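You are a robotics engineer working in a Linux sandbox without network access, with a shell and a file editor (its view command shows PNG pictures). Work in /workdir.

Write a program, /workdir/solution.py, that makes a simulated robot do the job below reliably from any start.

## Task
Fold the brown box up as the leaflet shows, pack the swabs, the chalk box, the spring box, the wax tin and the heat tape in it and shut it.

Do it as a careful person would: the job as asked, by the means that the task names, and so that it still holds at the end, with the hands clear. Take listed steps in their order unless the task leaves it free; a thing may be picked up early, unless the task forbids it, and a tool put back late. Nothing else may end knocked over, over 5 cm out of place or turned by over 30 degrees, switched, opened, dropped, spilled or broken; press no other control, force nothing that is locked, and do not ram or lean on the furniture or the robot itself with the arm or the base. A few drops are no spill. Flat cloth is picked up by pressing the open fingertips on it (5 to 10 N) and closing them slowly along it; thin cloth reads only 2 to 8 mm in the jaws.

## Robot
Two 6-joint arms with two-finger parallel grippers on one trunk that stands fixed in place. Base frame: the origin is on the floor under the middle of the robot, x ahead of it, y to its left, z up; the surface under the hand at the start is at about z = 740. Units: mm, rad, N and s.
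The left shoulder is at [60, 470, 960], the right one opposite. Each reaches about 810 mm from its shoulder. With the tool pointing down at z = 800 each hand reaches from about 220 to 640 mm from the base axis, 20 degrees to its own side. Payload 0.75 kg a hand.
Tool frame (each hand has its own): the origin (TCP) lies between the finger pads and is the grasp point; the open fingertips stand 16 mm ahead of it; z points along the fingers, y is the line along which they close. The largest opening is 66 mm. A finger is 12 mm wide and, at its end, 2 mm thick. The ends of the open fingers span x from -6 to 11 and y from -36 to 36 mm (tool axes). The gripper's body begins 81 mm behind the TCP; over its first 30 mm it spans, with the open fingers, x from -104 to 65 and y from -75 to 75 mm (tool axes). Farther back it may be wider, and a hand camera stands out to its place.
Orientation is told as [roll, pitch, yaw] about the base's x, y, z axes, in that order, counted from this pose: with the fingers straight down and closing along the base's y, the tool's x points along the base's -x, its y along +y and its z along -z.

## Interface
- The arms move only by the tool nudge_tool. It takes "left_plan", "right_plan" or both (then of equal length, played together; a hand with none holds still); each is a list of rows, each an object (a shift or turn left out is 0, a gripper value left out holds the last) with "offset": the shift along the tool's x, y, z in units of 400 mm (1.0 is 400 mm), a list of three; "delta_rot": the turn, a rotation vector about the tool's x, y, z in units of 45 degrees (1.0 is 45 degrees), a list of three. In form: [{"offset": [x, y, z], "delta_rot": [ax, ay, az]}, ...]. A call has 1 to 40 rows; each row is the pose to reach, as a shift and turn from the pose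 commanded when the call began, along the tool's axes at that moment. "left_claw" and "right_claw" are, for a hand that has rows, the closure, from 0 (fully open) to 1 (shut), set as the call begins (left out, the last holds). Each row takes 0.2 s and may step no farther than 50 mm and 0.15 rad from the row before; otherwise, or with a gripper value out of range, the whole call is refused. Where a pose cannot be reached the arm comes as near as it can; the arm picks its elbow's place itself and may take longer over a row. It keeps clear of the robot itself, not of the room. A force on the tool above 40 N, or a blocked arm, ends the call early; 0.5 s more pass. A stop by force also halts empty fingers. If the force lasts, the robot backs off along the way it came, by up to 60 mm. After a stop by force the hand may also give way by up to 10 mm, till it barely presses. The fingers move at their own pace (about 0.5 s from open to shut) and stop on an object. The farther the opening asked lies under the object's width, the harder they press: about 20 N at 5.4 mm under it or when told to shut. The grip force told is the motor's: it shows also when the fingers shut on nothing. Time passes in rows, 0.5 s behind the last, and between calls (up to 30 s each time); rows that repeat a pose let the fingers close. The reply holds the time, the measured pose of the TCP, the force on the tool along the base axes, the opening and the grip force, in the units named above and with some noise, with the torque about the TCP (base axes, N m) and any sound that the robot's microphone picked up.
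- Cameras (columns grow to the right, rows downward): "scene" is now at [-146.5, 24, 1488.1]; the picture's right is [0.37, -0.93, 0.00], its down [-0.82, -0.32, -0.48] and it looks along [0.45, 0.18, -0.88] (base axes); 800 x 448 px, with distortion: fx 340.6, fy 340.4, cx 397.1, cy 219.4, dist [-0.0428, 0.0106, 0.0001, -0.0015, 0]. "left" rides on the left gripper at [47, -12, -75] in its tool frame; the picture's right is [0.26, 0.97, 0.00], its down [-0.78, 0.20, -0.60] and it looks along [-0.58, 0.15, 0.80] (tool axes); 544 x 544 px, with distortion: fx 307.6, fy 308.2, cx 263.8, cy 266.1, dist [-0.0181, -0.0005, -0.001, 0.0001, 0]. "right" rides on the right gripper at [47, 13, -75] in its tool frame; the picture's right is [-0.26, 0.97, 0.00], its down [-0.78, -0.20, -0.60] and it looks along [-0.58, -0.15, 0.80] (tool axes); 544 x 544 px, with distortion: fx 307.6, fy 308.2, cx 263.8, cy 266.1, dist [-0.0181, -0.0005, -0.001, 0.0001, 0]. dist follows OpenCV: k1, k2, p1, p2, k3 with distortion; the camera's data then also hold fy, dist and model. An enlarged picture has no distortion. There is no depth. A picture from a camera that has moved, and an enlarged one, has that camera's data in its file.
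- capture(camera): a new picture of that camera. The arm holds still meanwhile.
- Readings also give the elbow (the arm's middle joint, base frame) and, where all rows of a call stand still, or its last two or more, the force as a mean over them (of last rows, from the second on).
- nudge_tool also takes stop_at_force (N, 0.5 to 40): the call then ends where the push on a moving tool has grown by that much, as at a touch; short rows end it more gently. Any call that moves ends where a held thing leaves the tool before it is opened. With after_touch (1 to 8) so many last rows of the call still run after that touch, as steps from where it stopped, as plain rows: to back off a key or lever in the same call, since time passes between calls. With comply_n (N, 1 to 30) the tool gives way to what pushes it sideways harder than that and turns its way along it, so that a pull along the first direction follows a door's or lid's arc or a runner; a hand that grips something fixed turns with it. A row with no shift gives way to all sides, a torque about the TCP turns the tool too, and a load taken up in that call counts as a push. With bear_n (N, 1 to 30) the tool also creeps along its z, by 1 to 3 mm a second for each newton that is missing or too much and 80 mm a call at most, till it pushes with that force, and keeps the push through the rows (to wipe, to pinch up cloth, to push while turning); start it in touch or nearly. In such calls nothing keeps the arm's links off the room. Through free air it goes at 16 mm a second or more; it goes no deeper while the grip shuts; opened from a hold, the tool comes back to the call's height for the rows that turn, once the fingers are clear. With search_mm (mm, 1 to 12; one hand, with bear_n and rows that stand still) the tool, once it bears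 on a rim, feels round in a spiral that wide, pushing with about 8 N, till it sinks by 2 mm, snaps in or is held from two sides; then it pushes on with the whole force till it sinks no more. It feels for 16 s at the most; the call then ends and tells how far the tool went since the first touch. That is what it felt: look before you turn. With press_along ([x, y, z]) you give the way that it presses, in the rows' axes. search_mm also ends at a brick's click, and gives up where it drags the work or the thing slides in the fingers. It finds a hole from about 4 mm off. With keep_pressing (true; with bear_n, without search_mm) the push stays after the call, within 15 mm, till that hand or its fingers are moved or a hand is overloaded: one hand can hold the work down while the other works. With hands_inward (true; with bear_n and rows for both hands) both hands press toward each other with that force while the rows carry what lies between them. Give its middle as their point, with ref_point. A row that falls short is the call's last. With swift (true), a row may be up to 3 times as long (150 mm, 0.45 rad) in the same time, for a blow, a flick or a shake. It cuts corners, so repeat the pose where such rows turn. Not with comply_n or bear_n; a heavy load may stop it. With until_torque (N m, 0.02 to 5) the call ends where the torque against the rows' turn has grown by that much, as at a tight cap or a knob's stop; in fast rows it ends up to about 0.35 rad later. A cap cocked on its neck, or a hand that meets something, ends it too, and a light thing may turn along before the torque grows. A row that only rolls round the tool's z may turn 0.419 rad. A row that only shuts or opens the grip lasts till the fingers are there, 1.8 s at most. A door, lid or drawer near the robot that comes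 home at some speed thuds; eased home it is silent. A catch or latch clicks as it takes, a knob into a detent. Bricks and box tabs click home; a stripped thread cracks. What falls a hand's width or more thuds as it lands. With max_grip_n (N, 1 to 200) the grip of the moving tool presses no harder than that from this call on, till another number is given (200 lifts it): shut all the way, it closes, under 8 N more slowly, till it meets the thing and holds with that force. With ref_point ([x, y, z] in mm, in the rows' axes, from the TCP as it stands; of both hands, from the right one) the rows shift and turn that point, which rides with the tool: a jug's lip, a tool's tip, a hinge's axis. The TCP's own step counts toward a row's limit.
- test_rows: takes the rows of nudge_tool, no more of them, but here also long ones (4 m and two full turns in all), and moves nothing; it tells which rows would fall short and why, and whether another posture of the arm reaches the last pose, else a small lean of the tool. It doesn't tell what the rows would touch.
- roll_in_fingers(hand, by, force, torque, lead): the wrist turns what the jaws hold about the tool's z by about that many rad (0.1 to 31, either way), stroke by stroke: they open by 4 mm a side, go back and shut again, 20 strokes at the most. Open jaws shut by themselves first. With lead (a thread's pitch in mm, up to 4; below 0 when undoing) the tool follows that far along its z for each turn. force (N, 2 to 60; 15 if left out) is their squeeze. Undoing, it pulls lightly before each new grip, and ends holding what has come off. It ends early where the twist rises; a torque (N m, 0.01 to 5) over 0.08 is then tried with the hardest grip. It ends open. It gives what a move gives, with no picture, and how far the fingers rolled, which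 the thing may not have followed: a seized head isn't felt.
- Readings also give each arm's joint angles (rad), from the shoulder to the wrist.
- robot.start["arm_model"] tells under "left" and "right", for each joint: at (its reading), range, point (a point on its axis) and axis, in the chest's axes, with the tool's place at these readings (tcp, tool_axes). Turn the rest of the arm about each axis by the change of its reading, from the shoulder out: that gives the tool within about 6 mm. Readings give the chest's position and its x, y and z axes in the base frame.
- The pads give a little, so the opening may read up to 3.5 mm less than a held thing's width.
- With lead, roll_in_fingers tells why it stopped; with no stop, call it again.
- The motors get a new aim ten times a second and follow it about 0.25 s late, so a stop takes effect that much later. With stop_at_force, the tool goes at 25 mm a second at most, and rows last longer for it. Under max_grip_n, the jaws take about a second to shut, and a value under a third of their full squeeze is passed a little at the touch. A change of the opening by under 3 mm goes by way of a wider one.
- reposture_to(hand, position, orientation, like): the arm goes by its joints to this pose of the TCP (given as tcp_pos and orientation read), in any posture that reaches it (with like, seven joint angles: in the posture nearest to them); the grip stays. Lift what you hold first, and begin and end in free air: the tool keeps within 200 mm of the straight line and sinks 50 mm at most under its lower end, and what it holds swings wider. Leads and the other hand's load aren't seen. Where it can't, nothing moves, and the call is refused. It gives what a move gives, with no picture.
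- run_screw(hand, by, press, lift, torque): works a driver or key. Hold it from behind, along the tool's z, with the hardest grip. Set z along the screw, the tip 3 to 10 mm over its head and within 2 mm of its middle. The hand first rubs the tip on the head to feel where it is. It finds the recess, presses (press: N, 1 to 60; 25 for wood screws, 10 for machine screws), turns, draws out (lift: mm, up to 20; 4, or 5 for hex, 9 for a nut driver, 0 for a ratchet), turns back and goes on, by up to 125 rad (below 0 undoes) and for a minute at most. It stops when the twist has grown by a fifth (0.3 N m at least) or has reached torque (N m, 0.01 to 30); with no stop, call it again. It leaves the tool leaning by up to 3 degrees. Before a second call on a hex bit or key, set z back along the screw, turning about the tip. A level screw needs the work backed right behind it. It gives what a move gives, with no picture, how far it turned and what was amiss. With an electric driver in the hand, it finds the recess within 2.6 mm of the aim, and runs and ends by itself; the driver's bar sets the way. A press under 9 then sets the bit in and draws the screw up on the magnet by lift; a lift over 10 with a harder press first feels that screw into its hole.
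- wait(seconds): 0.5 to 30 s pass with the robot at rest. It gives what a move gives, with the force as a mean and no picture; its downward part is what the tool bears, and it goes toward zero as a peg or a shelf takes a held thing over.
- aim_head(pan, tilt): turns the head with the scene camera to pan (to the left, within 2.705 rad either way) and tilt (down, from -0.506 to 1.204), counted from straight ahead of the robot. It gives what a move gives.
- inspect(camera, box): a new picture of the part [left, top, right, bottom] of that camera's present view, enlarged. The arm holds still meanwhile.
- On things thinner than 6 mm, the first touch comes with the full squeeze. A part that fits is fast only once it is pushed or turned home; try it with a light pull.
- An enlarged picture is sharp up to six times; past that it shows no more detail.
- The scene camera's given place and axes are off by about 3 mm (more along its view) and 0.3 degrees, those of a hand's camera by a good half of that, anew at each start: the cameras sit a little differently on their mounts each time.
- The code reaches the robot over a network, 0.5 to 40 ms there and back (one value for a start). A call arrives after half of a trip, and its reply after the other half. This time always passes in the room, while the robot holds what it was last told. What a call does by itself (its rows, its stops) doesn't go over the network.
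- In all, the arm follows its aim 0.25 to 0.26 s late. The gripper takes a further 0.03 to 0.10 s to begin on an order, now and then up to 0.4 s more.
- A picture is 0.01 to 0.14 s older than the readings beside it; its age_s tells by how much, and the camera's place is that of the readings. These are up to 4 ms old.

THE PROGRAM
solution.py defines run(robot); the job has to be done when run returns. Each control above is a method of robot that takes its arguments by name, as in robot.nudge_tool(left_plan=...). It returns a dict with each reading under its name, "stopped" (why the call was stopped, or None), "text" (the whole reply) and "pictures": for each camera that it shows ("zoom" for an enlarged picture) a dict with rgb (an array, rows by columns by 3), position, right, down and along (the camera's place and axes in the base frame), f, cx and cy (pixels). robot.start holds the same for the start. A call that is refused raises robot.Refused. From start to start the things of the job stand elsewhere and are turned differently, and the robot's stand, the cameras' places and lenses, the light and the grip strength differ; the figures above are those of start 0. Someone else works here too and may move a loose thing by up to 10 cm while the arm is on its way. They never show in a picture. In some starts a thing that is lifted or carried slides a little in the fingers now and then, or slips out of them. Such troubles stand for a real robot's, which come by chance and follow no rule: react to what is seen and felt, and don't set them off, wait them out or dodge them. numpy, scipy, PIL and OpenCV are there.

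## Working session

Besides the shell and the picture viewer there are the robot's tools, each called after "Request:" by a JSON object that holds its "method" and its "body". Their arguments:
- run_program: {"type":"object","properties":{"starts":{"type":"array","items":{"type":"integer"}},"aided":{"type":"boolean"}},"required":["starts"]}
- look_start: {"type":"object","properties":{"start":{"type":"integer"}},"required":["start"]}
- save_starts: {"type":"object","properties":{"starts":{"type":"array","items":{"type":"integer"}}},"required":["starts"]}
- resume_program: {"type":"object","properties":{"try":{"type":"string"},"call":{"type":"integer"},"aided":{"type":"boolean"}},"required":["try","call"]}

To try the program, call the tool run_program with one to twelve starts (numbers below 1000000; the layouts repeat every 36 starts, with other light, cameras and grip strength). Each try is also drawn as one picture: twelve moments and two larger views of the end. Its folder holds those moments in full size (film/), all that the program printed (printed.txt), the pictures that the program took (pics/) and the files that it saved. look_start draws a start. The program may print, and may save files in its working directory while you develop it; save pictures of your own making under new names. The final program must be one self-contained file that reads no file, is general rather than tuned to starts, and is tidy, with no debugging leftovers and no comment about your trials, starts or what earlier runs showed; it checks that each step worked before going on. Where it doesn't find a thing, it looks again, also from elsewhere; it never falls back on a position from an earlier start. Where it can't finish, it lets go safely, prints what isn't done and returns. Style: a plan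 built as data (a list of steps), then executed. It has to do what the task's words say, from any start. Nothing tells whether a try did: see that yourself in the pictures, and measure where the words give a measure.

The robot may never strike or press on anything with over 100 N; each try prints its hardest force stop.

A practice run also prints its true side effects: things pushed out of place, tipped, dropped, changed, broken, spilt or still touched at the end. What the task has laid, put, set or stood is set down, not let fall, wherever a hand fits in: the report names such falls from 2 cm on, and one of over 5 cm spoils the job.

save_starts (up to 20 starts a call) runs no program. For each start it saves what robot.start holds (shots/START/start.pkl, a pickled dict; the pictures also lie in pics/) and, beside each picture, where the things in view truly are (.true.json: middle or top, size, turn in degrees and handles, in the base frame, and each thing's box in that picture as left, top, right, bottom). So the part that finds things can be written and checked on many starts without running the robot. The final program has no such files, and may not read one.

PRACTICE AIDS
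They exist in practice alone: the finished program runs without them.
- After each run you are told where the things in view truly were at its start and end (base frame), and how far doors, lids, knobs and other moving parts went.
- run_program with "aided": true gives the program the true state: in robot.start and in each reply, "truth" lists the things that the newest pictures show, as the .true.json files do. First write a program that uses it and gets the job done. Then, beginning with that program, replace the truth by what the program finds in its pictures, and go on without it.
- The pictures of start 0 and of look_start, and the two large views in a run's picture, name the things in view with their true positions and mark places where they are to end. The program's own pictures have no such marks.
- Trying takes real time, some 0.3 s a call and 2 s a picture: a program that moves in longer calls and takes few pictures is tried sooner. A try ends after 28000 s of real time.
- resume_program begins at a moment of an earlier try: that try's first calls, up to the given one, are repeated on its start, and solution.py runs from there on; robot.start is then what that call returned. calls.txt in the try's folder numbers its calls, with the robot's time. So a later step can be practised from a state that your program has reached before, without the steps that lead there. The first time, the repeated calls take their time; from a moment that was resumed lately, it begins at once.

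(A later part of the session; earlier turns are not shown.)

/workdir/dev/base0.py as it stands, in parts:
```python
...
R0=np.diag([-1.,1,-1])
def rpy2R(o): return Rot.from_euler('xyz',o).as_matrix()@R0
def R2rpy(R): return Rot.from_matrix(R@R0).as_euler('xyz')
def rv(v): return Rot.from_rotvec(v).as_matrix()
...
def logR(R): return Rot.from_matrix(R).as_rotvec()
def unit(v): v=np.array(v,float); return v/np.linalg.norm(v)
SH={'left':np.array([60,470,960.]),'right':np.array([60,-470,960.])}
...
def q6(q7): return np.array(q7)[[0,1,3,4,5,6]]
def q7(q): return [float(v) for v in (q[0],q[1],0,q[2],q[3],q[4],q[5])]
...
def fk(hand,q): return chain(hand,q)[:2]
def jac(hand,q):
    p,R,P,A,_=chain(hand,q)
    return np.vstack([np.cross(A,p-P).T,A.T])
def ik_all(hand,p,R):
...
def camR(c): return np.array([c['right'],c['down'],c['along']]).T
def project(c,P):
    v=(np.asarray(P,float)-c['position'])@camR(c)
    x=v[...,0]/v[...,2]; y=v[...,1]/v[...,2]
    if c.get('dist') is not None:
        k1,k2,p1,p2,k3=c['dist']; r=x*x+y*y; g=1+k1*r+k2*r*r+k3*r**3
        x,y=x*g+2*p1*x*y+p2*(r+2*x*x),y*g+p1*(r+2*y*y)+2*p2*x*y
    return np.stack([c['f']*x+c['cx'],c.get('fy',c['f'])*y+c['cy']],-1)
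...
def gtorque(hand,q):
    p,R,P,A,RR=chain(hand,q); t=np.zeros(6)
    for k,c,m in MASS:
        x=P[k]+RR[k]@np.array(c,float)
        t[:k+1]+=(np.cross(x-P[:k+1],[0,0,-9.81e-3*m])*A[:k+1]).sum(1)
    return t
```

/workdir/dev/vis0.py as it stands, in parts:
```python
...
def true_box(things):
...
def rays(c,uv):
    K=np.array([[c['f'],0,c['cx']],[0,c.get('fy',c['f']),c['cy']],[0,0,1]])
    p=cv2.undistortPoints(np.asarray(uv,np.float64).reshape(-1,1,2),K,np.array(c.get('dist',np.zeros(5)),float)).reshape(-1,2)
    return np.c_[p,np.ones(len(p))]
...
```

View /tmp/m.png

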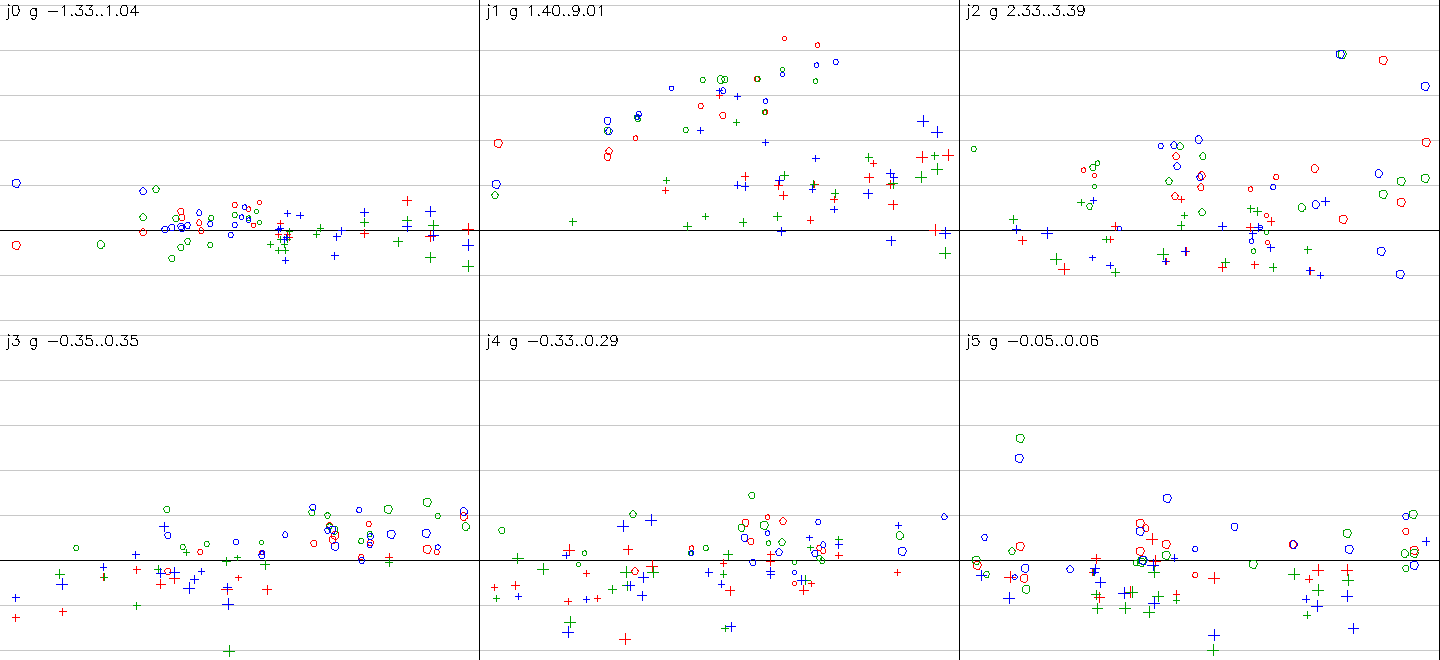

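```bash
cd /workdir && cat > dev/arm0.py <<'EOF'
TIP=np.array([2.5,0,13.])
SAG=np.radians([0,0.175,0.14,0.6,0.7,0.5]); FR0=np.radians([0.15,0.25,0.22,0.2,0.26,0.25]); FRG=np.radians([0,0.09,0.1,0,0,0])
def frame(z,y):
    z=unit(z); x=unit(np.cross(y,z)); return np.array([x,np.cross(z,x),z]).T
class Arm:
    def __init__(s,name,r):
        s.name=name; s.off=np.zeros(6); s.dir=np.zeros(6); s.bias=np.zeros((2,6)); s.read(r); s.cmd=s.tcp; s.goal=s.q.copy()
    def read(s,r):
        s.tcp=(np.array(r[s.name+'_tcp_pos']),rpy2R(r[s.name+'_orientation'])); s.q=q6(r[s.name+'_joint angles'])
        s.force=np.array(r[s.name+'_force']); s.width=r[s.name+'_width']
    def pose_at(s,q):
        p,R=fk(s.name,q+s.off); return p+R@TIP,R
    @property
    def pose(s): return s.pose_at(s.q)
    @property
    def aim(s): return s.pose_at(s.goal)
    def solve(s,p,R,near=None):
        c=ik_all(s.name,np.asarray(p)-R@TIP,R)
        if not c: raise ValueError(f'{s.name} cannot reach {p} {R[:,2]} {R[:,1]}')
        if near is None: return c[0]-s.off
        return min(c,key=lambda q:np.abs(q-s.off-near).sum())-s.off
    def line(s,poses,step,turn=0.1):
        out=[];q=s.goal;p0,Ra=s.aim
        for p,R in poses:
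            p=np.asarray(p,float);w=logR(Ra.T@R);n=int(max(1,np.ceil(np.linalg.norm(p-p0)/step),np.ceil(np.linalg.norm(w)/turn)))
            for k in range(1,n+1):
                q2=s.solve(p0+(p-p0)*k/n,Ra@rv(w*k/n),q)
                if np.abs(q2-q).max()>1: raise ValueError(f'flip {q} {q2}')
                q=q2; out.append(q)
            p0,Ra=p,R
        return out
    def swing(s,q):
        ps=[fk(s.name,s.goal+(q-s.goal)*t) for t in np.linspace(0,1,11)]
        n=10*max(max(np.linalg.norm(b[0]-a[0])/35,np.linalg.norm(logR(a[1].T@b[1]))/0.12) for a,b in zip(ps,ps[1:]))
        n=int(np.ceil(max(n,np.abs(q-s.goal).max()/0.16,1)))
        return [s.goal+(q-s.goal)*k/n for k in range(1,n+1)]
    def command(s,q):
        s.dir=np.clip(s.dir+(q-s.goal)/np.radians(0.06),-1,1); s.goal=q
        g=gtorque(s.name,q); w=(1+s.dir)/2
        s.qc=q-SAG*g+s.dir*(FR0+FRG*abs(g))+w*s.bias[1]+(1-w)*s.bias[0]
        return fk(s.name,s.qc)
    def rows(s,qs):
        p0,Ra=s.cmd; out=[]
        for q in qs:
            s.cmd=p,R=s.command(q)
            out.append({'offset':(Ra.T@(p-p0)/400).tolist(),'delta_rot':(logR(Ra.T@R)/(np.pi/4)).tolist()})
        return out
    def learn(s,gain):
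        e=s.goal-s.q
        for j in range(6):
            if abs(s.dir[j])>0.99 and abs(e[j])<0.02: s.bias[int(s.dir[j]>0),j]+=gain*e[j]
class Rig:
    def __init__(s,robot):
        s.robot=robot; s.L=Arm('left',robot.start); s.R=Arm('right',robot.start); s.n=0; s.last=robot.start; s.log=[]
    def call(s,name,**k):
        r=getattr(s.robot,name)(**k); s.n+=1
        if 'time_s' in r and 'left_tcp_pos' in r:
            s.L.read(r); s.R.read(r); s.last={a:b for a,b in r.items() if a!='pictures'}
            s.log.append((s.n,r['time_s'],[(a.q,a.goal,getattr(a,'qc',a.goal),a.dir.copy(),a.force,a.width) for a in (s.L,s.R)]))
            ex=[l for l in r['text'].split('\n') if 'sound' in l or 'heard' in l or 'short' in l or 'click' in l]
            if r['stopped'] or ex: print('!!',s.n,r['stopped'],ex)
        return r
    def reposture(s,a,p,R):
        q=a.solve(p,R); p,R=fk(a.name,q)
        s.call('reposture_to',hand=a.name,position=p.tolist(),orientation=R2rpy(R).tolist(),like=q7(q))
        a.cmd=(p,R); a.goal=q; a.dir=np.zeros(6)
    def play(s,paths,claws={},**opt):
        n=max(len(v) for v in paths.values())
        paths={a:list(v)+[v[-1]]*(n-len(v)) for a,v in paths.items()}
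        for i in range(0,n,24):
            k={a.name+'_plan':a.rows(v[i:i+24]) for a,v in paths.items()}
            if i==0: k.update({a.name+'_claw':float(np.clip(1-w/66,0,1)) for a,w in claws.items()})
            r=s.call('nudge_tool',**k,**opt)
            if r['stopped']:
                for a in paths: a.cmd=a.tcp; a.goal=a.q.copy(); a.dir*=0
                return False
        return True
    def move(s,a,poses,step=10,width=None,turn=0.1,**opt):
        return s.play({a:a.line(poses,step,turn)},{} if width is None else {a:width},**opt)
    def travel(s,a,p,R,width=None):
        return s.play({a:a.swing(a.solve(p,R))},{} if width is None else {a:width})
    def jaws(s,a,width,**opt): return s.play({a:[a.goal]*2},{a:width},**opt)
    def settle(s,a,tol=0.8,tries=4):
        for _ in range(tries):
            if np.linalg.norm(a.pose[0]-a.aim[0])<tol: break
            a.learn(0.8); e=a.goal-a.q; m=abs(e)>np.radians(0.07); a.dir[m]=np.sign(e[m])
            s.play({a:[a.goal]})
        return np.linalg.norm(a.pose[0]-a.aim[0])
EOF
cat > dev/dbg.py <<'EOF'
import sys; sys.path.insert(0,'/workdir/dev')
from vis0 import true_box
SHORT={'right side':'RS','left side':'LS','front wall':'FW','back wall':'BW','wall top':'WT','inner wall':'IW','right front ear':'RF','left front ear':'LF','right back ear':'RB','left back ear':'LB','lid':'lid','lid flap':'flap','right lid wing':'RW','left lid wing':'LW'}
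SNAPS=[]
def tstr(T):
    s=''
    for t in T or []:
        if t['name']=='brown box': s=f"box {t['centre']} {t['yaw']} t{t['tilt']} "+s
        elif t['name'][10:] in SHORT and abs(t['now'])>0.4: s+=f"{SHORT[t['name'][10:]]}={t['now']} "
    return s
def snap(g,tag,P=None,span=133,cam='scene'):
    if cam=='scene':
        u,v=project(g.cam,P); u=np.clip(u,span/2,799-span/2); v=np.clip(v,span*.28,447-span*.28)
        r=g.call('inspect',camera='scene',box=[int(u-span/2),int(v-span*.28),int(u+span/2),int(v+span*.28)]); im=r['pictures']['zoom']['rgb']
    else:
        r=g.call('capture',camera=cam); im=np.zeros((448,800,3),np.uint8); im[:,128:672]=r['pictures'][cam]['rgb'][:448]
    im=cv2.resize(im,(533,299),interpolation=cv2.INTER_AREA); cv2.putText(im,tag,(4,14),0,.5,(255,0,0),1,cv2.LINE_AA); SNAPS.append(im)
    g.truth=r.get('truth'); print(g.n,g.last['time_s'],tag,tstr(g.truth))
    k=(len(SNAPS)-1)//9; S=SNAPS[k*9:]; S=S+[im*0]*(-len(S)%3)
    cv2.imwrite(f'snaps{k}.jpg',np.vstack([np.hstack(S[i:i+3]) for i in range(0,len(S),3)])[...,::-1])
def save(g,name):
    r=g.robot; g.robot=None
    d={k:(v.__dict__ if isinstance(v,Arm) else v) for k,v in g.__dict__.items()}
    pickle.dump(d,open(name+'.pkl','wb')); g.robot=r; print('CHECKPOINT',name,g.n)
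def load(robot,path):
    g=Rig.__new__(Rig); g.__dict__=pickle.load(open('/workdir/runs/'+path+'.pkl','rb')); g.robot=robot
    for k in 'LR':
        a=Arm.__new__(Arm); a.__dict__=g.__dict__[k]; g.__dict__[k]=a
    return g
EOF
cat > dev/e1.py <<'EOF'
def run(robot):
    g=Rig(robot); L,R=g.L,g.R
    R.off=np.radians([0.48,0.36,-0.54,-2.34,1.69,-1.74])
    Bp,BR=true_box(robot.start['truth']); W=lambda *p:Bp+BR@np.array(p,float); Bf=lambda p:BR.T@(p-Bp)
    def st(a,tag=''): print('  ',tag,a.name,'aim',Bf(a.aim[0]),'at',Bf(a.pose[0]),'F',a.force,a.width)
    g.call('aim_head',pan=-0.35,tilt=0.9); g.cam=g.call('capture',camera='scene')['pictures']['scene']
    d=unit((W(-20,80,0)-SH['left'])*[1,1,0]); RL=frame(d*np.sin(.9)+[0,0,-np.cos(.9)],np.cross([0,0,1],d))
    g.reposture(L,W(-20,130,120),RL)
    t=np.radians(40); RR=BR@frame([np.sin(t),0,-np.cos(t)],[-1,0,0])
    g.reposture(R,W(-175,0,120),RR)
    g.move(R,[(W(-170,0,25),RR)],20,width=0); st(R); g.settle(R); st(R)
    for z in (12,8,5,3,1,-1,-3):
        g.move(R,[(W(-170,0,z),RR)],3); st(R)
    g.move(R,[(W(-170,0,-1),RR)],3); st(R)
    snap(g,'down',W(-130,0,20))
    save(g,'a')
    for x in (-160,-155,-150,-145):
        g.move(R,[(W(x,0,-1),RR)],2); st(R); snap(g,f'x{x}',W(-130,0,20))
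    for k in (1,2,3):
        g.move(R,[(W(-145+4*k,0,-1+4*k),RR)],2); st(R); snap(g,f'up{k}',W(-130,0,20))
    snap(g,'hand',cam='right')
EOF
cat > mk.sh <<'EOF'
cd /workdir; cat dev/base0.py dev/arm0.py dev/dbg.py dev/e1.py > solution.py
EOF
sh mk.sh
```

```text
(no output)
```

Request:
{"method": "run_program", "body": {"starts": [23], "aided": true}}

```text
start 23: the program ran to its end; ended at 25 s after 33 calls; force stops 0; side effects: none; picture: runs/008_start23/film.png
truly, at the start (base frame, mm): brown box middle [437.0, -215.0, 741.0], turned -172.0 degrees; swabs middle [480.0, 182.0, 750.0], turned 115.0 degrees; brown box inside top [438.0, -217.0, 743.0], turned -172.0 degrees; chalk box middle [384.0, 276.0, 749.0], turned -116.0 degrees; spring box middle [562.0, 44.0, 750.0], turned -142.0 degrees; wax tin middle [440.0, 73.0, 750.0], turned 112.0 degrees; heat tape middle [288.0, 33.0, 749.0], turned 78.0 degrees; brown box right front ear middle [290.0, -113.0, 741.0], turned to -0.0 degrees (shut 90.0, open 0.0); brown box front wall middle [420.0, -96.0, 741.0], turned to -0.0 degrees (shut 90.0, open 0.0); brown box wall top middle [416.0, -69.0, 741.0], turned to -0.0 degrees (shut 90.0, open 0.0); brown box right side middle [308.0, -234.0, 741.0], turned to 0.0 degrees (shut 90.0, open 0.0); brown box inner wall middle [412.0, -42.0, 741.0], turned to 0.0 degrees (shut 90.0, open 0.0); brown box left front ear middle [549.0, -75.0, 741.0], turned to -0.0 degrees (shut 90.0, open 0.0); brown box right back ear middle [326.0, -353.0, 741.0], turned to 0.0 degrees (shut 90.0, open 0.0); brown box back wall middle [455.0, -335.0, 741.0], turned to -0.0 degrees (shut 90.0, open 0.0); brown box left side middle [567.0,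 -196.0, 741.0], turned to 0.0 degrees (shut 90.0, open 0.0)
truly, at the end (base frame, mm): brown box middle [437.0, -215.0, 741.0], turned -172.0 degrees; swabs middle [480.0, 182.0, 750.0], turned 115.0 degrees; brown box inside top [438.0, -217.0, 743.0], turned -172.0 degrees; chalk box middle [384.0, 276.0, 749.0], turned -116.0 degrees; spring box middle [562.0, 44.0, 750.0], turned -142.0 degrees; wax tin middle [440.0, 73.0, 750.0], turned 112.0 degrees; heat tape middle [288.0, 33.0, 749.0], turned 78.0 degrees; brown box right side middle [308.0, -234.0, 741.0], turned to 0.0 degrees (shut 90.0, open 0.0); brown box wall top middle [416.0, -69.0, 741.0], turned to -0.0 degrees (shut 90.0, open 0.0); brown box front wall middle [420.0, -96.0, 741.0], turned to -0.0 degrees (shut 90.0, open 0.0); brown box inner wall middle [412.0, -42.0, 741.0], turned to 0.0 degrees (shut 90.0, open 0.0); brown box right front ear middle [290.0, -113.0, 741.0], turned to -0.0 degrees (shut 90.0, open 0.0); brown box left front ear middle [549.0, -75.0, 741.0], turned to -0.0 degrees (shut 90.0, open 0.0); brown box back wall middle [455.0, -335.0, 741.0], turned to -0.0 degrees (shut 90.0, open 0.0); brown box left side middle [567.0, -196.0, 741.0], turned to 0.0 degrees (shut 90.0, open 0.0); brown box lid middle [472.0, -449.0, 741.0], turned to 0.0 degrees (shut 90.0, open 0.0)
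truly, parts that move: brown box right front ear turns from 90 (shut) to 0 (open) degrees: -0 at the start, -0 to -0 on the way, -0 at the end; brown box front wall turns from 90 (shut) to 0 (open) degrees: -0 at the start, -0 to -0 on the way, -0 at the end; brown box wall top turns from 90 (shut) to 0 (open) degrees: -0 at the start, -0 to -0 on the way, -0 at the end; brown box right side turns from 90 (shut) to 0 (open) degrees: 0 at the start, 0 to 0 on the way, 0 at the end; brown box inner wall turns from 90 (shut) to 0 (open) degrees: 0 at the start, 0 to 0 on the way, 0 at the end; brown box left front ear turns from 90 (shut) to 0 (open) degrees: -0 at the start, -0 to -0 on the way, -0 at the end; brown box right back ear turns from 90 (shut) to 0 (open) degrees: 0 at the start, 0 to 0 on the way, 0 at the end; brown box back wall turns from 90 (shut) to 0 (open) degrees: -0 at the start, -0 to -0 on the way, -0 at the end
!! 5 None ["right hand out of reach, approached as far as the arm can: row 2 (row 2: the arm would meet the robot's body; short by 8.0 mm and 0.0 rad)"]
    right aim [-170.   -0.   25.] at [-173.2     0.91   89.77] F [-0.2  1.5  3.8] 0.0
    right aim [-170.   -0.   25.] at [-171.14    0.15   89.42] F [-0.5 -1.6  3.4] 0.0
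    right aim [-170.   -0.   12.] at [-169.86   -0.72   79.48] F [0.8 2.3 3.4] 0.0
!! 11 None ["right hand out of reach, approached as far as the arm can: row 2 (row 2: the arm would meet the robot's body; short by 4.0 mm and 0.0 rad)"]
    right aim [-170.    0.    8.] at [-169.86   -0.72   79.48] F [-0.2  1.3  4. ] 0.0
    right aim [-170.   -0.    5.] at [-169.86   -0.72   79.48] F [0.  1.9 3.7] 0.0
    right aim [-170.    0.    3.] at [-170.06   -1.11   79.29] F [-0.7  0.7  4.2] 0.0
    right aim [-170.   -0.    1.] at [-170.06   -1.11   79.29] F [-1.1  1.4  3.4] 0.0
    right aim [-170.    0.   -1.] at [-170.06   -1.11   79.29] F [-0.5  0.3  3.6] 0.0
    right aim [-170.    0.   -3.] at [-170.06   -1.11   79.29] F [-0.9  1.   3.8] 0.0
    right aim [-170.    0.   -1.] at [-172.14   -4.16   80.  ] F [ 2.5  7.3 -6.5] 0.0
18 16.6 down box [437.0, -215.0, 741.0] -172.0 t0 
CHECKPOINT a 18
    right aim [-160.   -0.   -1.] at [-163.33   -5.65   76.83] F [-3.9 -5.2  3.2] 0.0
20 18.3 x-160 box [437.0, -215.0, 741.0] -172.0 t0 
    right aim [-155.   -0.   -1.] at [-157.92   -4.47   77.49] F [-3.3 -5.8  3.9] 0.0
22 19.4 x-155 box [437.0, -215.0, 741.0] -172.0 t0 
    right aim [-150.   -0.   -1.] at [-153.5    -4.27   76.55] F [-3.  -6.2  4.7] 0.0
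24 20.6 x-150 box [437.0, -215.0, 741.0] -172.0 t0 
    right aim [-145.    0.   -1.] at [-148.39   -4.69   76.63] F [-4.5 -5.8  3.2] 0.0
26 21.7 x-145 box [437.0, -215.0, 741.0] -172.0 t0 
    right aim [-141.    0.    3.] at [-142.88   -2.89   82.73] F [-1.2 -1.1 -6.7] 0.0
28 22.9 up1 box [437.0, -215.0, 741.0] -172.0 t0 
    right aim [-137.   -0.    7.] at [-139.32   -2.93   85.79] F [-0.8  0.4 -6.8] 0.0
30 24.0 up2 box [437.0, -215.0, 741.0] -172.0 t0 
    right aim [-133.   -0.   11.] at [-135.34   -3.48   90.67] F [-1.   0.2 -6.8] 0.0
32 25.1 up3 box [437.0, -215.0, 741.0] -172.0 t0 
33 25.1 hand box [437.0, -215.0, 741.0] -172.0 t0
```

```bash
cd /workdir/dev && cat > /tmp/a.py <<'EOF'
import sys; sys.path.insert(0,'/workdir/dev')
from vis0 import *
S=0.19
xs=np.arange(1100,100,-1/S); ys=np.arange(600,-900,-1/S)
X,Y=np.meshgrid(xs,ys,indexing='ij'); P=np.stack([X,Y,X*0+740],-1)
ims=[]
for s in range(36):
    d=pickle.load(open(f'/workdir/shots/{s}/start.pkl','rb')); c=d['pictures']['scene']
    uv=project(c,P).astype(np.float32); im=cv2.remap(c['rgb'],uv[...,0],uv[...,1],cv2.INTER_LINEAR)
    for x in range(200,1100,200):
        for y in range(-800,600,200): cv2.circle(im,(int((600-y)*S),int((1100-x)*S)),2 if (y==0) else 1,(255,0,0) if x==400 else (0,0,255),-1)
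    cv2.putText(im,str(s),(3,185),0,.5,(255,255,0)); ims.append(im)
    if s==0:
        for uv in [(97,325),(181,220),(300,189),(660,312)]:
            r=camR(c)@rays(c,[uv])[0]; print(c['position']+r*(833-c['position'][2])/r[2])
cv2.imwrite('/tmp/m.png',np.vstack([np.hstack(ims[i:i+6]) for i in range(0,36,6)])[...,::-1])
EOF
python3 /tmp/a.py
```

```text
[-240.    605.65  833.  ]
[  8.76 601.4  833.  ]
[178.72 394.29 833.  ]
[ 184.62 -398.42  833.  ]
```

View /tmp/m.png

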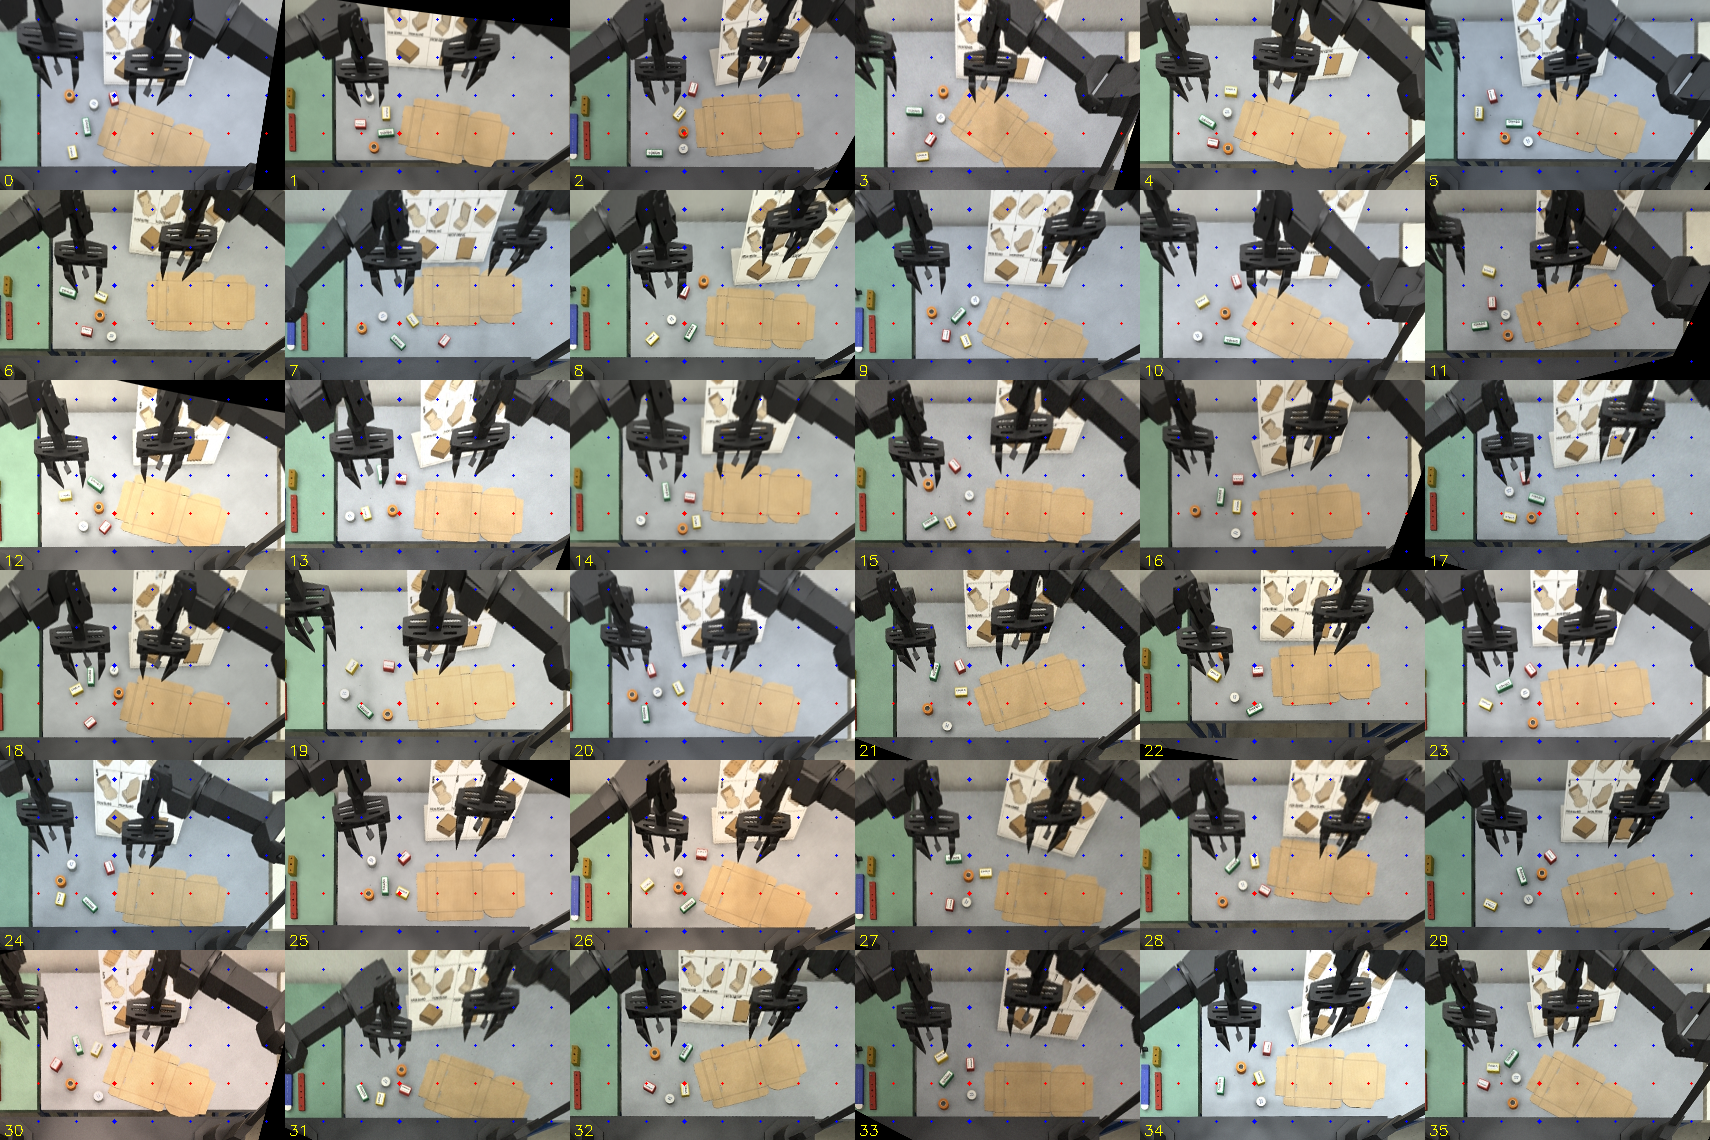

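```bash
cd /workdir && cat > dev/e1.py <<'EOF'
def run(robot):
    g=Rig(robot); L,R=g.L,g.R
    R.off=np.radians([0.48,0.36,-0.54,-2.34,1.69,-1.74])
    Bp,BR=true_box(robot.start['truth']); g.B=(Bp,BR); W=lambda *p:Bp+BR@np.array(p,float); Bf=lambda p:BR.T@(p-Bp)
    def st(a,tag=''): print('  ',tag,'aim',Bf(a.aim[0]).round(1),'tips',*[Bf(a.pose[0]+a.pose[1][:,1]*s*a.width/2).round(1) for s in (-1,1)],'F',a.force,a.width)
    g.call('aim_head',pan=-0.35,tilt=0.9); g.cam=g.call('capture',camera='scene')['pictures']['scene']
    g.reposture(L,[350,300,950],R0)
    def P(ax,az,w,t,y=0):
        t=np.radians(t); e=np.array([np.cos(t),0,np.sin(t)])
        return W(*(np.array([ax,y,az])+e*w/2)),BR@frame([np.sin(t),0,-np.cos(t)],e)
    g.reposture(R,*P(98,100,62,-2.2))
    g.move(R,[P(98,20,62,-2.2)],20,width=62); st(R); g.settle(R); st(R)
    for z in (10,6,4,2,0,-2,-4):
        g.move(R,[P(98,z,62,-2.2)],3); st(R)
    snap(g,'down',W(130,0,20),100);snap(g,'hand',cam='right')
    save(g,'a')
    g.move(R,[P(98,-4,55,-2.2)],1.5,width=55); st(R)
    snap(g,'sq',W(130,0,20),100)
    for t,w in ((2,55),(8,55),(15,55),(22,52),(28,48),(30,42)):
        g.move(R,[P(98,-4,w,t)],2,width=w if w<55 else None); st(R); snap(g,f't{t}',W(130,0,20),100)
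    save(g,'b')
EOF
sh mk.sh
```

```text
(no output)
```

Request:
{"method": "run_program", "body": {"starts": [23], "aided": true}}

```text
start 23: the program ran to its end; ended at 21 s after 32 calls; force stops 0; side effects: kit box is still touched; picture: runs/009_start23/film.png
truly, at the start (base frame, mm): brown box middle [437.0, -215.0, 741.0], turned -172.0 degrees; swabs middle [480.0, 182.0, 750.0], turned 115.0 degrees; brown box inside top [438.0, -217.0, 743.0], turned -172.0 degrees; chalk box middle [384.0, 276.0, 749.0], turned -116.0 degrees; spring box middle [562.0, 44.0, 750.0], turned -142.0 degrees; wax tin middle [440.0, 73.0, 750.0], turned 112.0 degrees; heat tape middle [288.0, 33.0, 749.0], turned 78.0 degrees; brown box right front ear middle [290.0, -113.0, 741.0], turned to -0.0 degrees (shut 90.0, open 0.0); brown box front wall middle [420.0, -96.0, 741.0], turned to -0.0 degrees (shut 90.0, open 0.0); brown box wall top middle [416.0, -69.0, 741.0], turned to -0.0 degrees (shut 90.0, open 0.0); brown box right side middle [308.0, -234.0, 741.0], turned to 0.0 degrees (shut 90.0, open 0.0); brown box inner wall middle [412.0, -42.0, 741.0], turned to 0.0 degrees (shut 90.0, open 0.0); brown box left front ear middle [549.0, -75.0, 741.0], turned to -0.0 degrees (shut 90.0, open 0.0); brown box right back ear middle [326.0, -353.0, 741.0], turned to 0.0 degrees (shut 90.0, open 0.0); brown box back wall middle [455.0, -335.0, 741.0], turned to -0.0 degrees (shut 90.0, open 0.0); brown box left side middle [567.0, -196.0, 741.0], turned to 0.0 degrees (shut 90.0, open 0.0)
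truly, at the end (base frame, mm): brown box middle [446.0, -212.0, 741.0], turned -172.0 degrees; swabs middle [480.0, 182.0, 750.0], turned 115.0 degrees; brown box inside top [446.0, -213.0, 743.0], turned -172.0 degrees; chalk box middle [384.0, 276.0, 749.0], turned -116.0 degrees; spring box middle [562.0, 44.0, 750.0], turned -142.0 degrees; wax tin middle [440.0, 73.0, 750.0], turned 112.0 degrees; heat tape middle [288.0, 33.0, 749.0], turned 78.0 degrees; brown box left side middle [575.0, -193.0, 742.0], turned to 0.1 degrees (shut 90.0, open 0.0); brown box left back ear middle [592.0, -312.0, 742.0], turned to 0.1 degrees (shut 90.0, open 0.0); brown box left front ear middle [558.0, -72.0, 742.0], turned to 0.0 degrees (shut 90.0, open 0.0); brown box back wall middle [463.0, -331.0, 741.0], turned to 0.0 degrees (shut 90.0, open 0.0); brown box front wall middle [429.0, -92.0, 742.0], turned to 0.0 degrees (shut 90.0, open 0.0); brown box wall top middle [425.0, -65.0, 742.0], turned to -0.0 degrees (shut 90.0, open 0.0); brown box inner wall middle [421.0, -38.0, 742.0], turned to -0.0 degrees (shut 90.0, open 0.0); box leaflet middle [793.0, -173.0, 873.0], turned -89.0 degrees; brown box left lid wing middle [599.0, -432.0, 742.0], turned to 0.0 degrees (shut 90.0, open 0.0)
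truly, parts that move: brown box right front ear turns from 90 (shut) to 0 (open) degrees: -0 at the start, -0 to -0 on the way, -0 at the end; brown box front wall turns from 90 (shut) to 0 (open) degrees: -0 at the start, -0 to -0 on the way, 0 at the end; brown box wall top turns from 90 (shut) to 0 (open) degrees: -0 at the start, -0 to -0 on the way, -0 at the end; brown box right side turns from 90 (shut) to 0 (open) degrees: 0 at the start, 0 to 0 on the way, 0 at the end; brown box inner wall turns from 90 (shut) to 0 (open) degrees: 0 at the start, 0 to 0 on the way, -0 at the end; brown box left front ear turns from 90 (shut) to 0 (open) degrees: -0 at the start, -0 to -0 on the way, 0 at the end; brown box right back ear turns from 90 (shut) to 0 (open) degrees: 0 at the start, 0 to 0 on the way, 0 at the end; brown box back wall turns from 90 (shut) to 0 (open) degrees: -0 at the start, -0 to -0 on the way, 0 at the end
    aim [129.    0.   18.8] tips [96.7 -0.9 18.3] [158.7  -0.8  15.8] F [-2.  -2.1  3.2] 62.0
    aim [129.    0.   18.8] tips [98.6  0.2 20.2] [160.5   0.3  17.9] F [1.7 0.8 3.9] 62.0
    aim [129.    0.    8.8] tips [97.9 -0.  10.3] [159.8  -0.    8. ] F [3.8 2.2 3.5] 62.0
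    aim [129.    0.    4.8] tips [97.3 -0.7  5.8] [159.2  -0.7   3.3] F [-6.8 -4.2  5.1] 62.0
    aim [129.    0.    2.8] tips [97.4 -0.6  5.2] [159.4  -0.6   2.7] F [-7.6 -4.4  6.5] 62.0
    aim [129.    0.    0.8] tips [97.4 -0.6  5.2] [159.8  -0.5   2.8] F [-11.5  -6.3   9.3] 62.4
    aim [129.    0.   -1.2] tips [98.4 -0.3  5.3] [161.1  -0.    3.1] F [-18.3  -9.8  11.4] 62.8
    aim [129.    0.   -3.2] tips [99.   0.4  5. ] [161.8   0.6   2.8] F [-19.2 -10.5  10.8] 62.8
    aim [129.   -0.   -5.2] tips [100.    0.7   5.2] [162.7   1.    3.1] F [-20.  -10.7  13.3] 62.8
17 14.1 down box [440.0, -214.0, 741.0] -171.0 t0 
18 14.1 hand box [440.0, -214.0, 741.0] -171.0 t0 
CHECKPOINT a 18
    aim [125.5   0.   -5.1] tips [104.6   1.    6.5] [159.2   1.    5.3] F [21.7 11.2 -1.5] 54.6
20 15.3 sq box [444.0, -212.0, 741.0] -172.0 t0 
    aim [125.5   0.   -3. ] tips [104.2   1.7   6.6] [158.7   1.6   9.7] F [18.7 10.  -0.7] 54.6
22 16.2 t2 box [443.0, -212.0, 741.0] -172.0 t0 
    aim [125.2   0.   -0.2] tips [103.9   1.3   6.6] [158.3   1.1  15.2] F [13.7  7.5  1.2] 55.0
24 17.2 t8 box [443.0, -213.0, 741.0] -172.0 t0 
    aim [124.6   0.    3.1] tips [104.    1.5   6.3] [156.9   1.5  21.3] F [11.   6.6  0.8] 55.0
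26 18.1 t15 box [444.0, -212.0, 741.0] -172.0 t0 
    aim [122.1  -0.    5.7] tips [104.8   1.7   7. ] [152.6   1.2  27.2] F [10.9  6.2 -0.7] 51.9
28 19.1 t22 box [445.0, -212.0, 741.0] -172.0 t0 
    aim [119.2  -0.    7.3] tips [105.8   1.8   7.1] [147.4   1.4  30.2] F [10.5  6.4 -2. ] 47.6
30 20.0 t28 box [446.0, -212.0, 741.0] -172.0 t0 
    aim [116.2  -0.    6.5] tips [106.    0.6   6. ] [142.1   0.3  27.7] F [11.   6.2 -0.6] 42.1
32 20.9 t30 box [446.0, -212.0, 741.0] -172.0 t0 
CHECKPOINT b 32
```

View /workdir/runs/009_start23/snaps0.jpg

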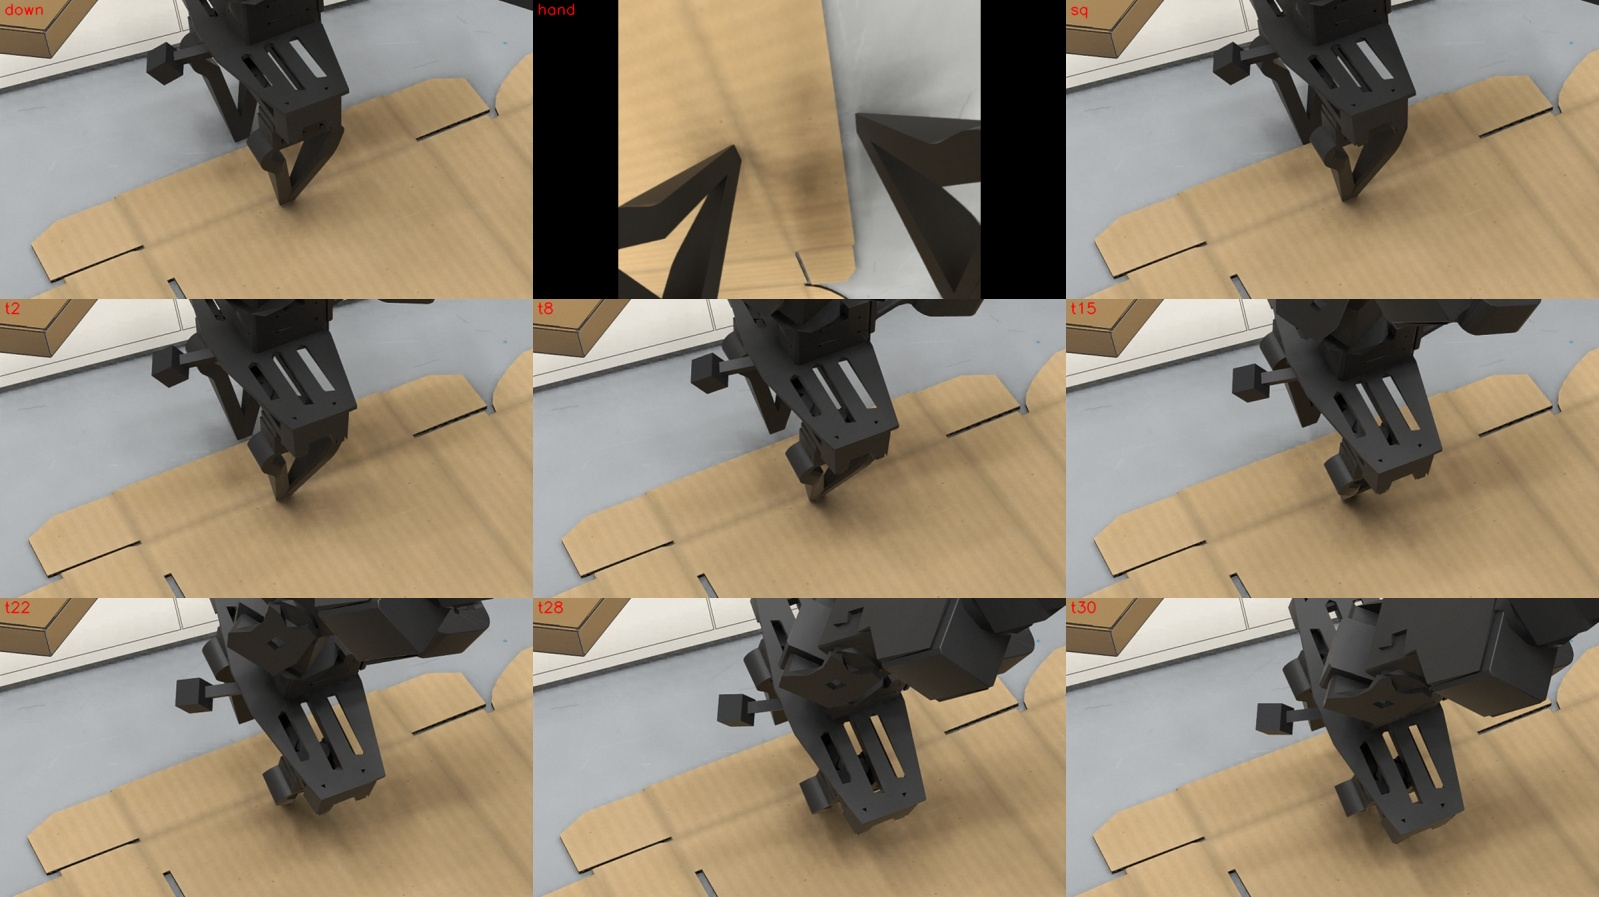

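```bash
cd /workdir && cat > dev/e1.py <<'EOF'
def run(robot):
    g=load(robot,'009_start23/a'); L,R=g.L,g.R
    Bp,BR=g.B; W=lambda *p:Bp+BR@np.array(p,float); Bf=lambda p:BR.T@(p-Bp)
    def st(a,tag=''): print('  ',tag,'aim',Bf(a.aim[0]).round(1),'tips',*[Bf(a.pose[0]+a.pose[1][:,1]*s*a.width/2).round(1) for s in (-1,1)],'F',a.force,a.width,g.last['right_gripper_force'])
    def P(ax,az,w,t,y=0):
        t=np.radians(t); e=np.array([np.cos(t),0,np.sin(t)])
        return W(*(np.array([ax,y,az])+e*w/2)),BR@frame([np.sin(t),0,-np.cos(t)],e)
    g.jaws(R,45,max_grip_n=8); st(R)
    snap(g,'sq',cam='right')
    for t,w in ((1,62),(6,62),(12,62),(20,62),(28,62)):
        g.move(R,[P(98,-4,w,t)],2); st(R); snap(g,f't{t}',cam='right')
    for w in (30,15,0):
        g.jaws(R,w); st(R); snap(g,f'w{w}',W(130,0,20),100)
    save(g,'b')
    g.jaws(R,60)
    for t in (0.5,2,8):
        print(tstr(g.call('wait',seconds=t).get('truth')))
EOF
sh mk.sh
```

```text
(no output)
```

Request:
{"method": "resume_program", "body": {"try": "009_start23", "call": 18, "aided": true}}

```text
start 23: the program ran to its end; ended at 43 s after 22 calls; force stops 0; side effects: none; picture: runs/010_start23/film.png
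truly, at the start (base frame, mm): brown box middle [437.0, -215.0, 741.0], turned -172.0 degrees; swabs middle [480.0, 182.0, 750.0], turned 115.0 degrees; brown box inside top [438.0, -217.0, 743.0], turned -172.0 degrees; chalk box middle [384.0, 276.0, 749.0], turned -116.0 degrees; spring box middle [562.0, 44.0, 750.0], turned -142.0 degrees; wax tin middle [440.0, 73.0, 750.0], turned 112.0 degrees; heat tape middle [288.0, 33.0, 749.0], turned 78.0 degrees; brown box right front ear middle [290.0, -113.0, 741.0], turned to -0.0 degrees (shut 90.0, open 0.0); brown box front wall middle [420.0, -96.0, 741.0], turned to -0.0 degrees (shut 90.0, open 0.0); brown box wall top middle [416.0, -69.0, 741.0], turned to -0.0 degrees (shut 90.0, open 0.0); brown box right side middle [308.0, -234.0, 741.0], turned to 0.0 degrees (shut 90.0, open 0.0); brown box inner wall middle [412.0, -42.0, 741.0], turned to 0.0 degrees (shut 90.0, open 0.0); brown box left front ear middle [549.0, -75.0, 741.0], turned to -0.0 degrees (shut 90.0, open 0.0); brown box right back ear middle [326.0, -353.0, 741.0], turned to 0.0 degrees (shut 90.0, open 0.0); brown box back wall middle [455.0, -335.0, 741.0], turned to -0.0 degrees (shut 90.0, open 0.0); brown box left side middle [567.0, -196.0, 741.0], turned to 0.0 degrees (shut 90.0, open 0.0)
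truly, at the end (base frame, mm): brown box middle [444.0, -211.0, 741.0], turned -172.0 degrees; swabs middle [480.0, 182.0, 750.0], turned 115.0 degrees; brown box inside top [445.0, -213.0, 743.0], turned -172.0 degrees; chalk box middle [384.0, 276.0, 749.0], turned -116.0 degrees; spring box middle [562.0, 44.0, 750.0], turned -142.0 degrees; wax tin middle [440.0, 73.0, 750.0], turned 112.0 degrees; heat tape middle [288.0, 33.0, 749.0], turned 78.0 degrees; brown box left side middle [574.0, -192.0, 742.0], turned to 1.3 degrees (shut 90.0, open 0.0); brown box left back ear middle [591.0, -311.0, 742.0], turned to 0.3 degrees (shut 90.0, open 0.0); brown box left front ear middle [556.0, -71.0, 742.0], turned to 0.0 degrees (shut 90.0, open 0.0); brown box back wall middle [462.0, -331.0, 742.0], turned to 0.0 degrees (shut 90.0, open 0.0); brown box front wall middle [427.0, -92.0, 742.0], turned to 0.0 degrees (shut 90.0, open 0.0); brown box wall top middle [423.0, -65.0, 742.0], turned to -0.0 degrees (shut 90.0, open 0.0); brown box inner wall middle [419.0, -38.0, 742.0], turned to -0.0 degrees (shut 90.0, open 0.0); box leaflet middle [793.0, -173.0, 873.0], turned -89.0 degrees; brown box left lid wing middle [599.0, -431.0, 742.0], turned to 0.1 degrees (shut 90.0, open 0.0)
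truly, parts that move: brown box right front ear turns from 90 (shut) to 0 (open) degrees: -0 at the start, -0 to -0 on the way, -0 at the end; brown box front wall turns from 90 (shut) to 0 (open) degrees: -0 at the start, -0 to -0 on the way, 0 at the end; brown box wall top turns from 90 (shut) to 0 (open) degrees: -0 at the start, -0 to -0 on the way, -0 at the end; brown box right side turns from 90 (shut) to 0 (open) degrees: 0 at the start, 0 to 0 on the way, 0 at the end; brown box inner wall turns from 90 (shut) to 0 (open) degrees: 0 at the start, 0 to 0 on the way, -0 at the end; brown box left front ear turns from 90 (shut) to 0 (open) degrees: -0 at the start, -0 to -0 on the way, 0 at the end; brown box right back ear turns from 90 (shut) to 0 (open) degrees: 0 at the start, 0 to 0 on the way, 0 at the end; brown box back wall turns from 90 (shut) to 0 (open) degrees: -0 at the start, -0 to -0 on the way, 0 at the end
    aim [129.   -0.   -5.2] tips [105.3   2.2   5.4] [159.1   2.6   4. ] F [ 6.6  3.9 13.5] 53.8 7.3
20 19.9 sq box [445.0, -212.0, 741.0] -172.0 t0 
    aim [129.    0.   -3.5] tips [109.    2.1   6.2] [154.2   2.2   7.7] F [18.2  9.3  0. ] 45.2 1.2
22 21.1 t1 box [446.0, -211.0, 741.0] -172.0 t0 LS=1.3 
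    aim [128.8   0.   -0.8] tips [110.6   2.    6.6] [155.5   2.   11.8] F [16.7  7.5 -0.2] 45.2 0.9
24 22.1 t6 box [447.0, -211.0, 741.0] -172.0 t0 LS=1.3 
    aim [128.3   0.    2.4] tips [110.5   1.6   6.1] [154.6   1.5  16. ] F [13.9  7.  -0.8] 45.2 0.3
26 23.1 t12 box [448.0, -210.0, 741.0] -172.0 t0 LS=1.3 
    aim [127.1  -0.    6.6] tips [110.7   2.3   6.4] [153.    1.9  22.4] F [11.9  7.3 -1.7] 45.2 0.1
28 24.2 t20 box [448.0, -210.0, 741.0] -172.0 t0 LS=1.3 
    aim [125.4   0.   10.6] tips [110.5   3.    7.3] [149.8   2.5  28.9] F [10.6  6.7 -4.8] 44.9 0.0
30 25.4 t28 box [448.0, -210.0, 741.0] -172.0 t0 LS=1.3 
    aim [125.4   0.   10.6] tips [116.2   2.   10.2] [142.5   1.8  24.7] F [10.6  6.8 -4.8] 30.0 0.0
32 26.9 w30 box [448.0, -210.0, 741.0] -172.0 t0 LS=1.3 
    aim [125.4   0.   10.6] tips [121.4   2.3  12.8] [134.7   2.2  20.1] F [ 7.8  5.2 -6.2] 15.2 0.1
34 28.7 w15 box [448.0, -210.0, 741.0] -172.0 t0 LS=1.3 
    aim [125.4   0.   10.6] tips [128.1   2.9  17. ] [128.5   2.9  17.2] F [ 8.2  6.9 -4.4] 0.4 0.1
36 30.0 w0 box [448.0, -210.0, 741.0] -172.0 t0 LS=1.3 
CHECKPOINT b 36
box [444.0, -211.0, 741.0] -172.0 t0 LS=1.3 
box [444.0, -211.0, 741.0] -172.0 t0 LS=1.3 
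box [444.0, -211.0, 741.0] -172.0 t0 LS=1.3
```

```bash
cd /workdir && python3 - <<'EOF'
s=open('dev/arm0.py').read()
s=s.replace("TIP=np.array([2.5,0,13.])","TIP=np.array([2.5,0,15.3]); GIVE=np.radians([0.44,0.22,0.22,0.44,0.44,1.1])")
s=s.replace("s.name=name; s.off","s.name=name; s.push=np.zeros(3); s.at=np.zeros(3); s.off")
s=s.replace("        return fk(s.name,s.qc)","""        if s.push.any():
            r=fk(s.name,q)[1]@(TIP+s.at); s.qc=s.qc+GIVE*(jac(s.name,q).T@np.r_[s.push,np.cross(r,s.push)])/1000
        return fk(s.name,s.qc)""")
s+='''    def touch(s,a,p,R,force=8):
        up=np.array([0,0,1.]); p=np.asarray(p,float)
        s.move(a,[(p+up*5,R)],5); s.settle(a)
        for k in range(1,9):
            s.move(a,[(p+up*(5-2.5*k),R)],3)
            if a.pose[0][2]-a.aim[0][2]>2: break
        z=a.pose[0][2]; a.goal=a.solve(np.r_[p[:2],z],R,a.goal); a.push=-up*force; s.play({a:[a.goal]})
        return z-p[2]
'''
open('dev/arm0.py','w').write(s)
EOF
cat > dev/e1.py <<'EOF'
def run(robot):
    g=Rig(robot); L,R=g.L,g.R
    R.off=np.radians([0.48,0.36,-0.54,-2.34,1.69,-1.74])
    Bp,BR=true_box(robot.start['truth']); g.B=(Bp,BR); W=lambda *p:Bp+BR@np.array(p,float); Bf=lambda p:BR.T@(p-Bp)
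    def st(a,tag=''): print(g.n,tag,'tips',*[Bf(a.pose[0]+a.pose[1][:,1]*s*a.width/2).round(1) for s in (-1,1)],'F',a.force,a.width,g.last['right_gripper_force'],tstr(g.last['truth']))
    g.call('aim_head',pan=-0.35,tilt=0.9); g.cam=g.call('capture',camera='scene')['pictures']['scene']
    g.reposture(L,[350,300,950],R0)
    def P(ax,az,w,t,y=0):
        t=np.radians(t); e=np.array([np.cos(t),0,np.sin(t)])
        return W(*(np.array([ax,y,az])+e*w/2)),BR@frame([np.sin(t),0,-np.cos(t)],e)
    g.reposture(R,*P(100,100,60,-3.2))
    g.move(R,[P(100,20,60,-3.2)],20,width=60)
    dz=g.touch(R,*P(100,3,60,-3.2),10); st(R,dz)
    snap(g,'hand',cam='right')
    save(g,'a')
    g.jaws(R,0,max_grip_n=6); st(R)
    snap(g,'hand',cam='right'); R.at=np.array([0,-27,0.])
    for t in (-2,-1,0,2,5,10,20,30):
        g.move(R,[P(103,3+dz,54,t)],1); st(R,t)
        if t>1: snap(g,f't{t}',cam='right')
    save(g,'b')
EOF
sh mk.sh
```

```text
(no output)
```

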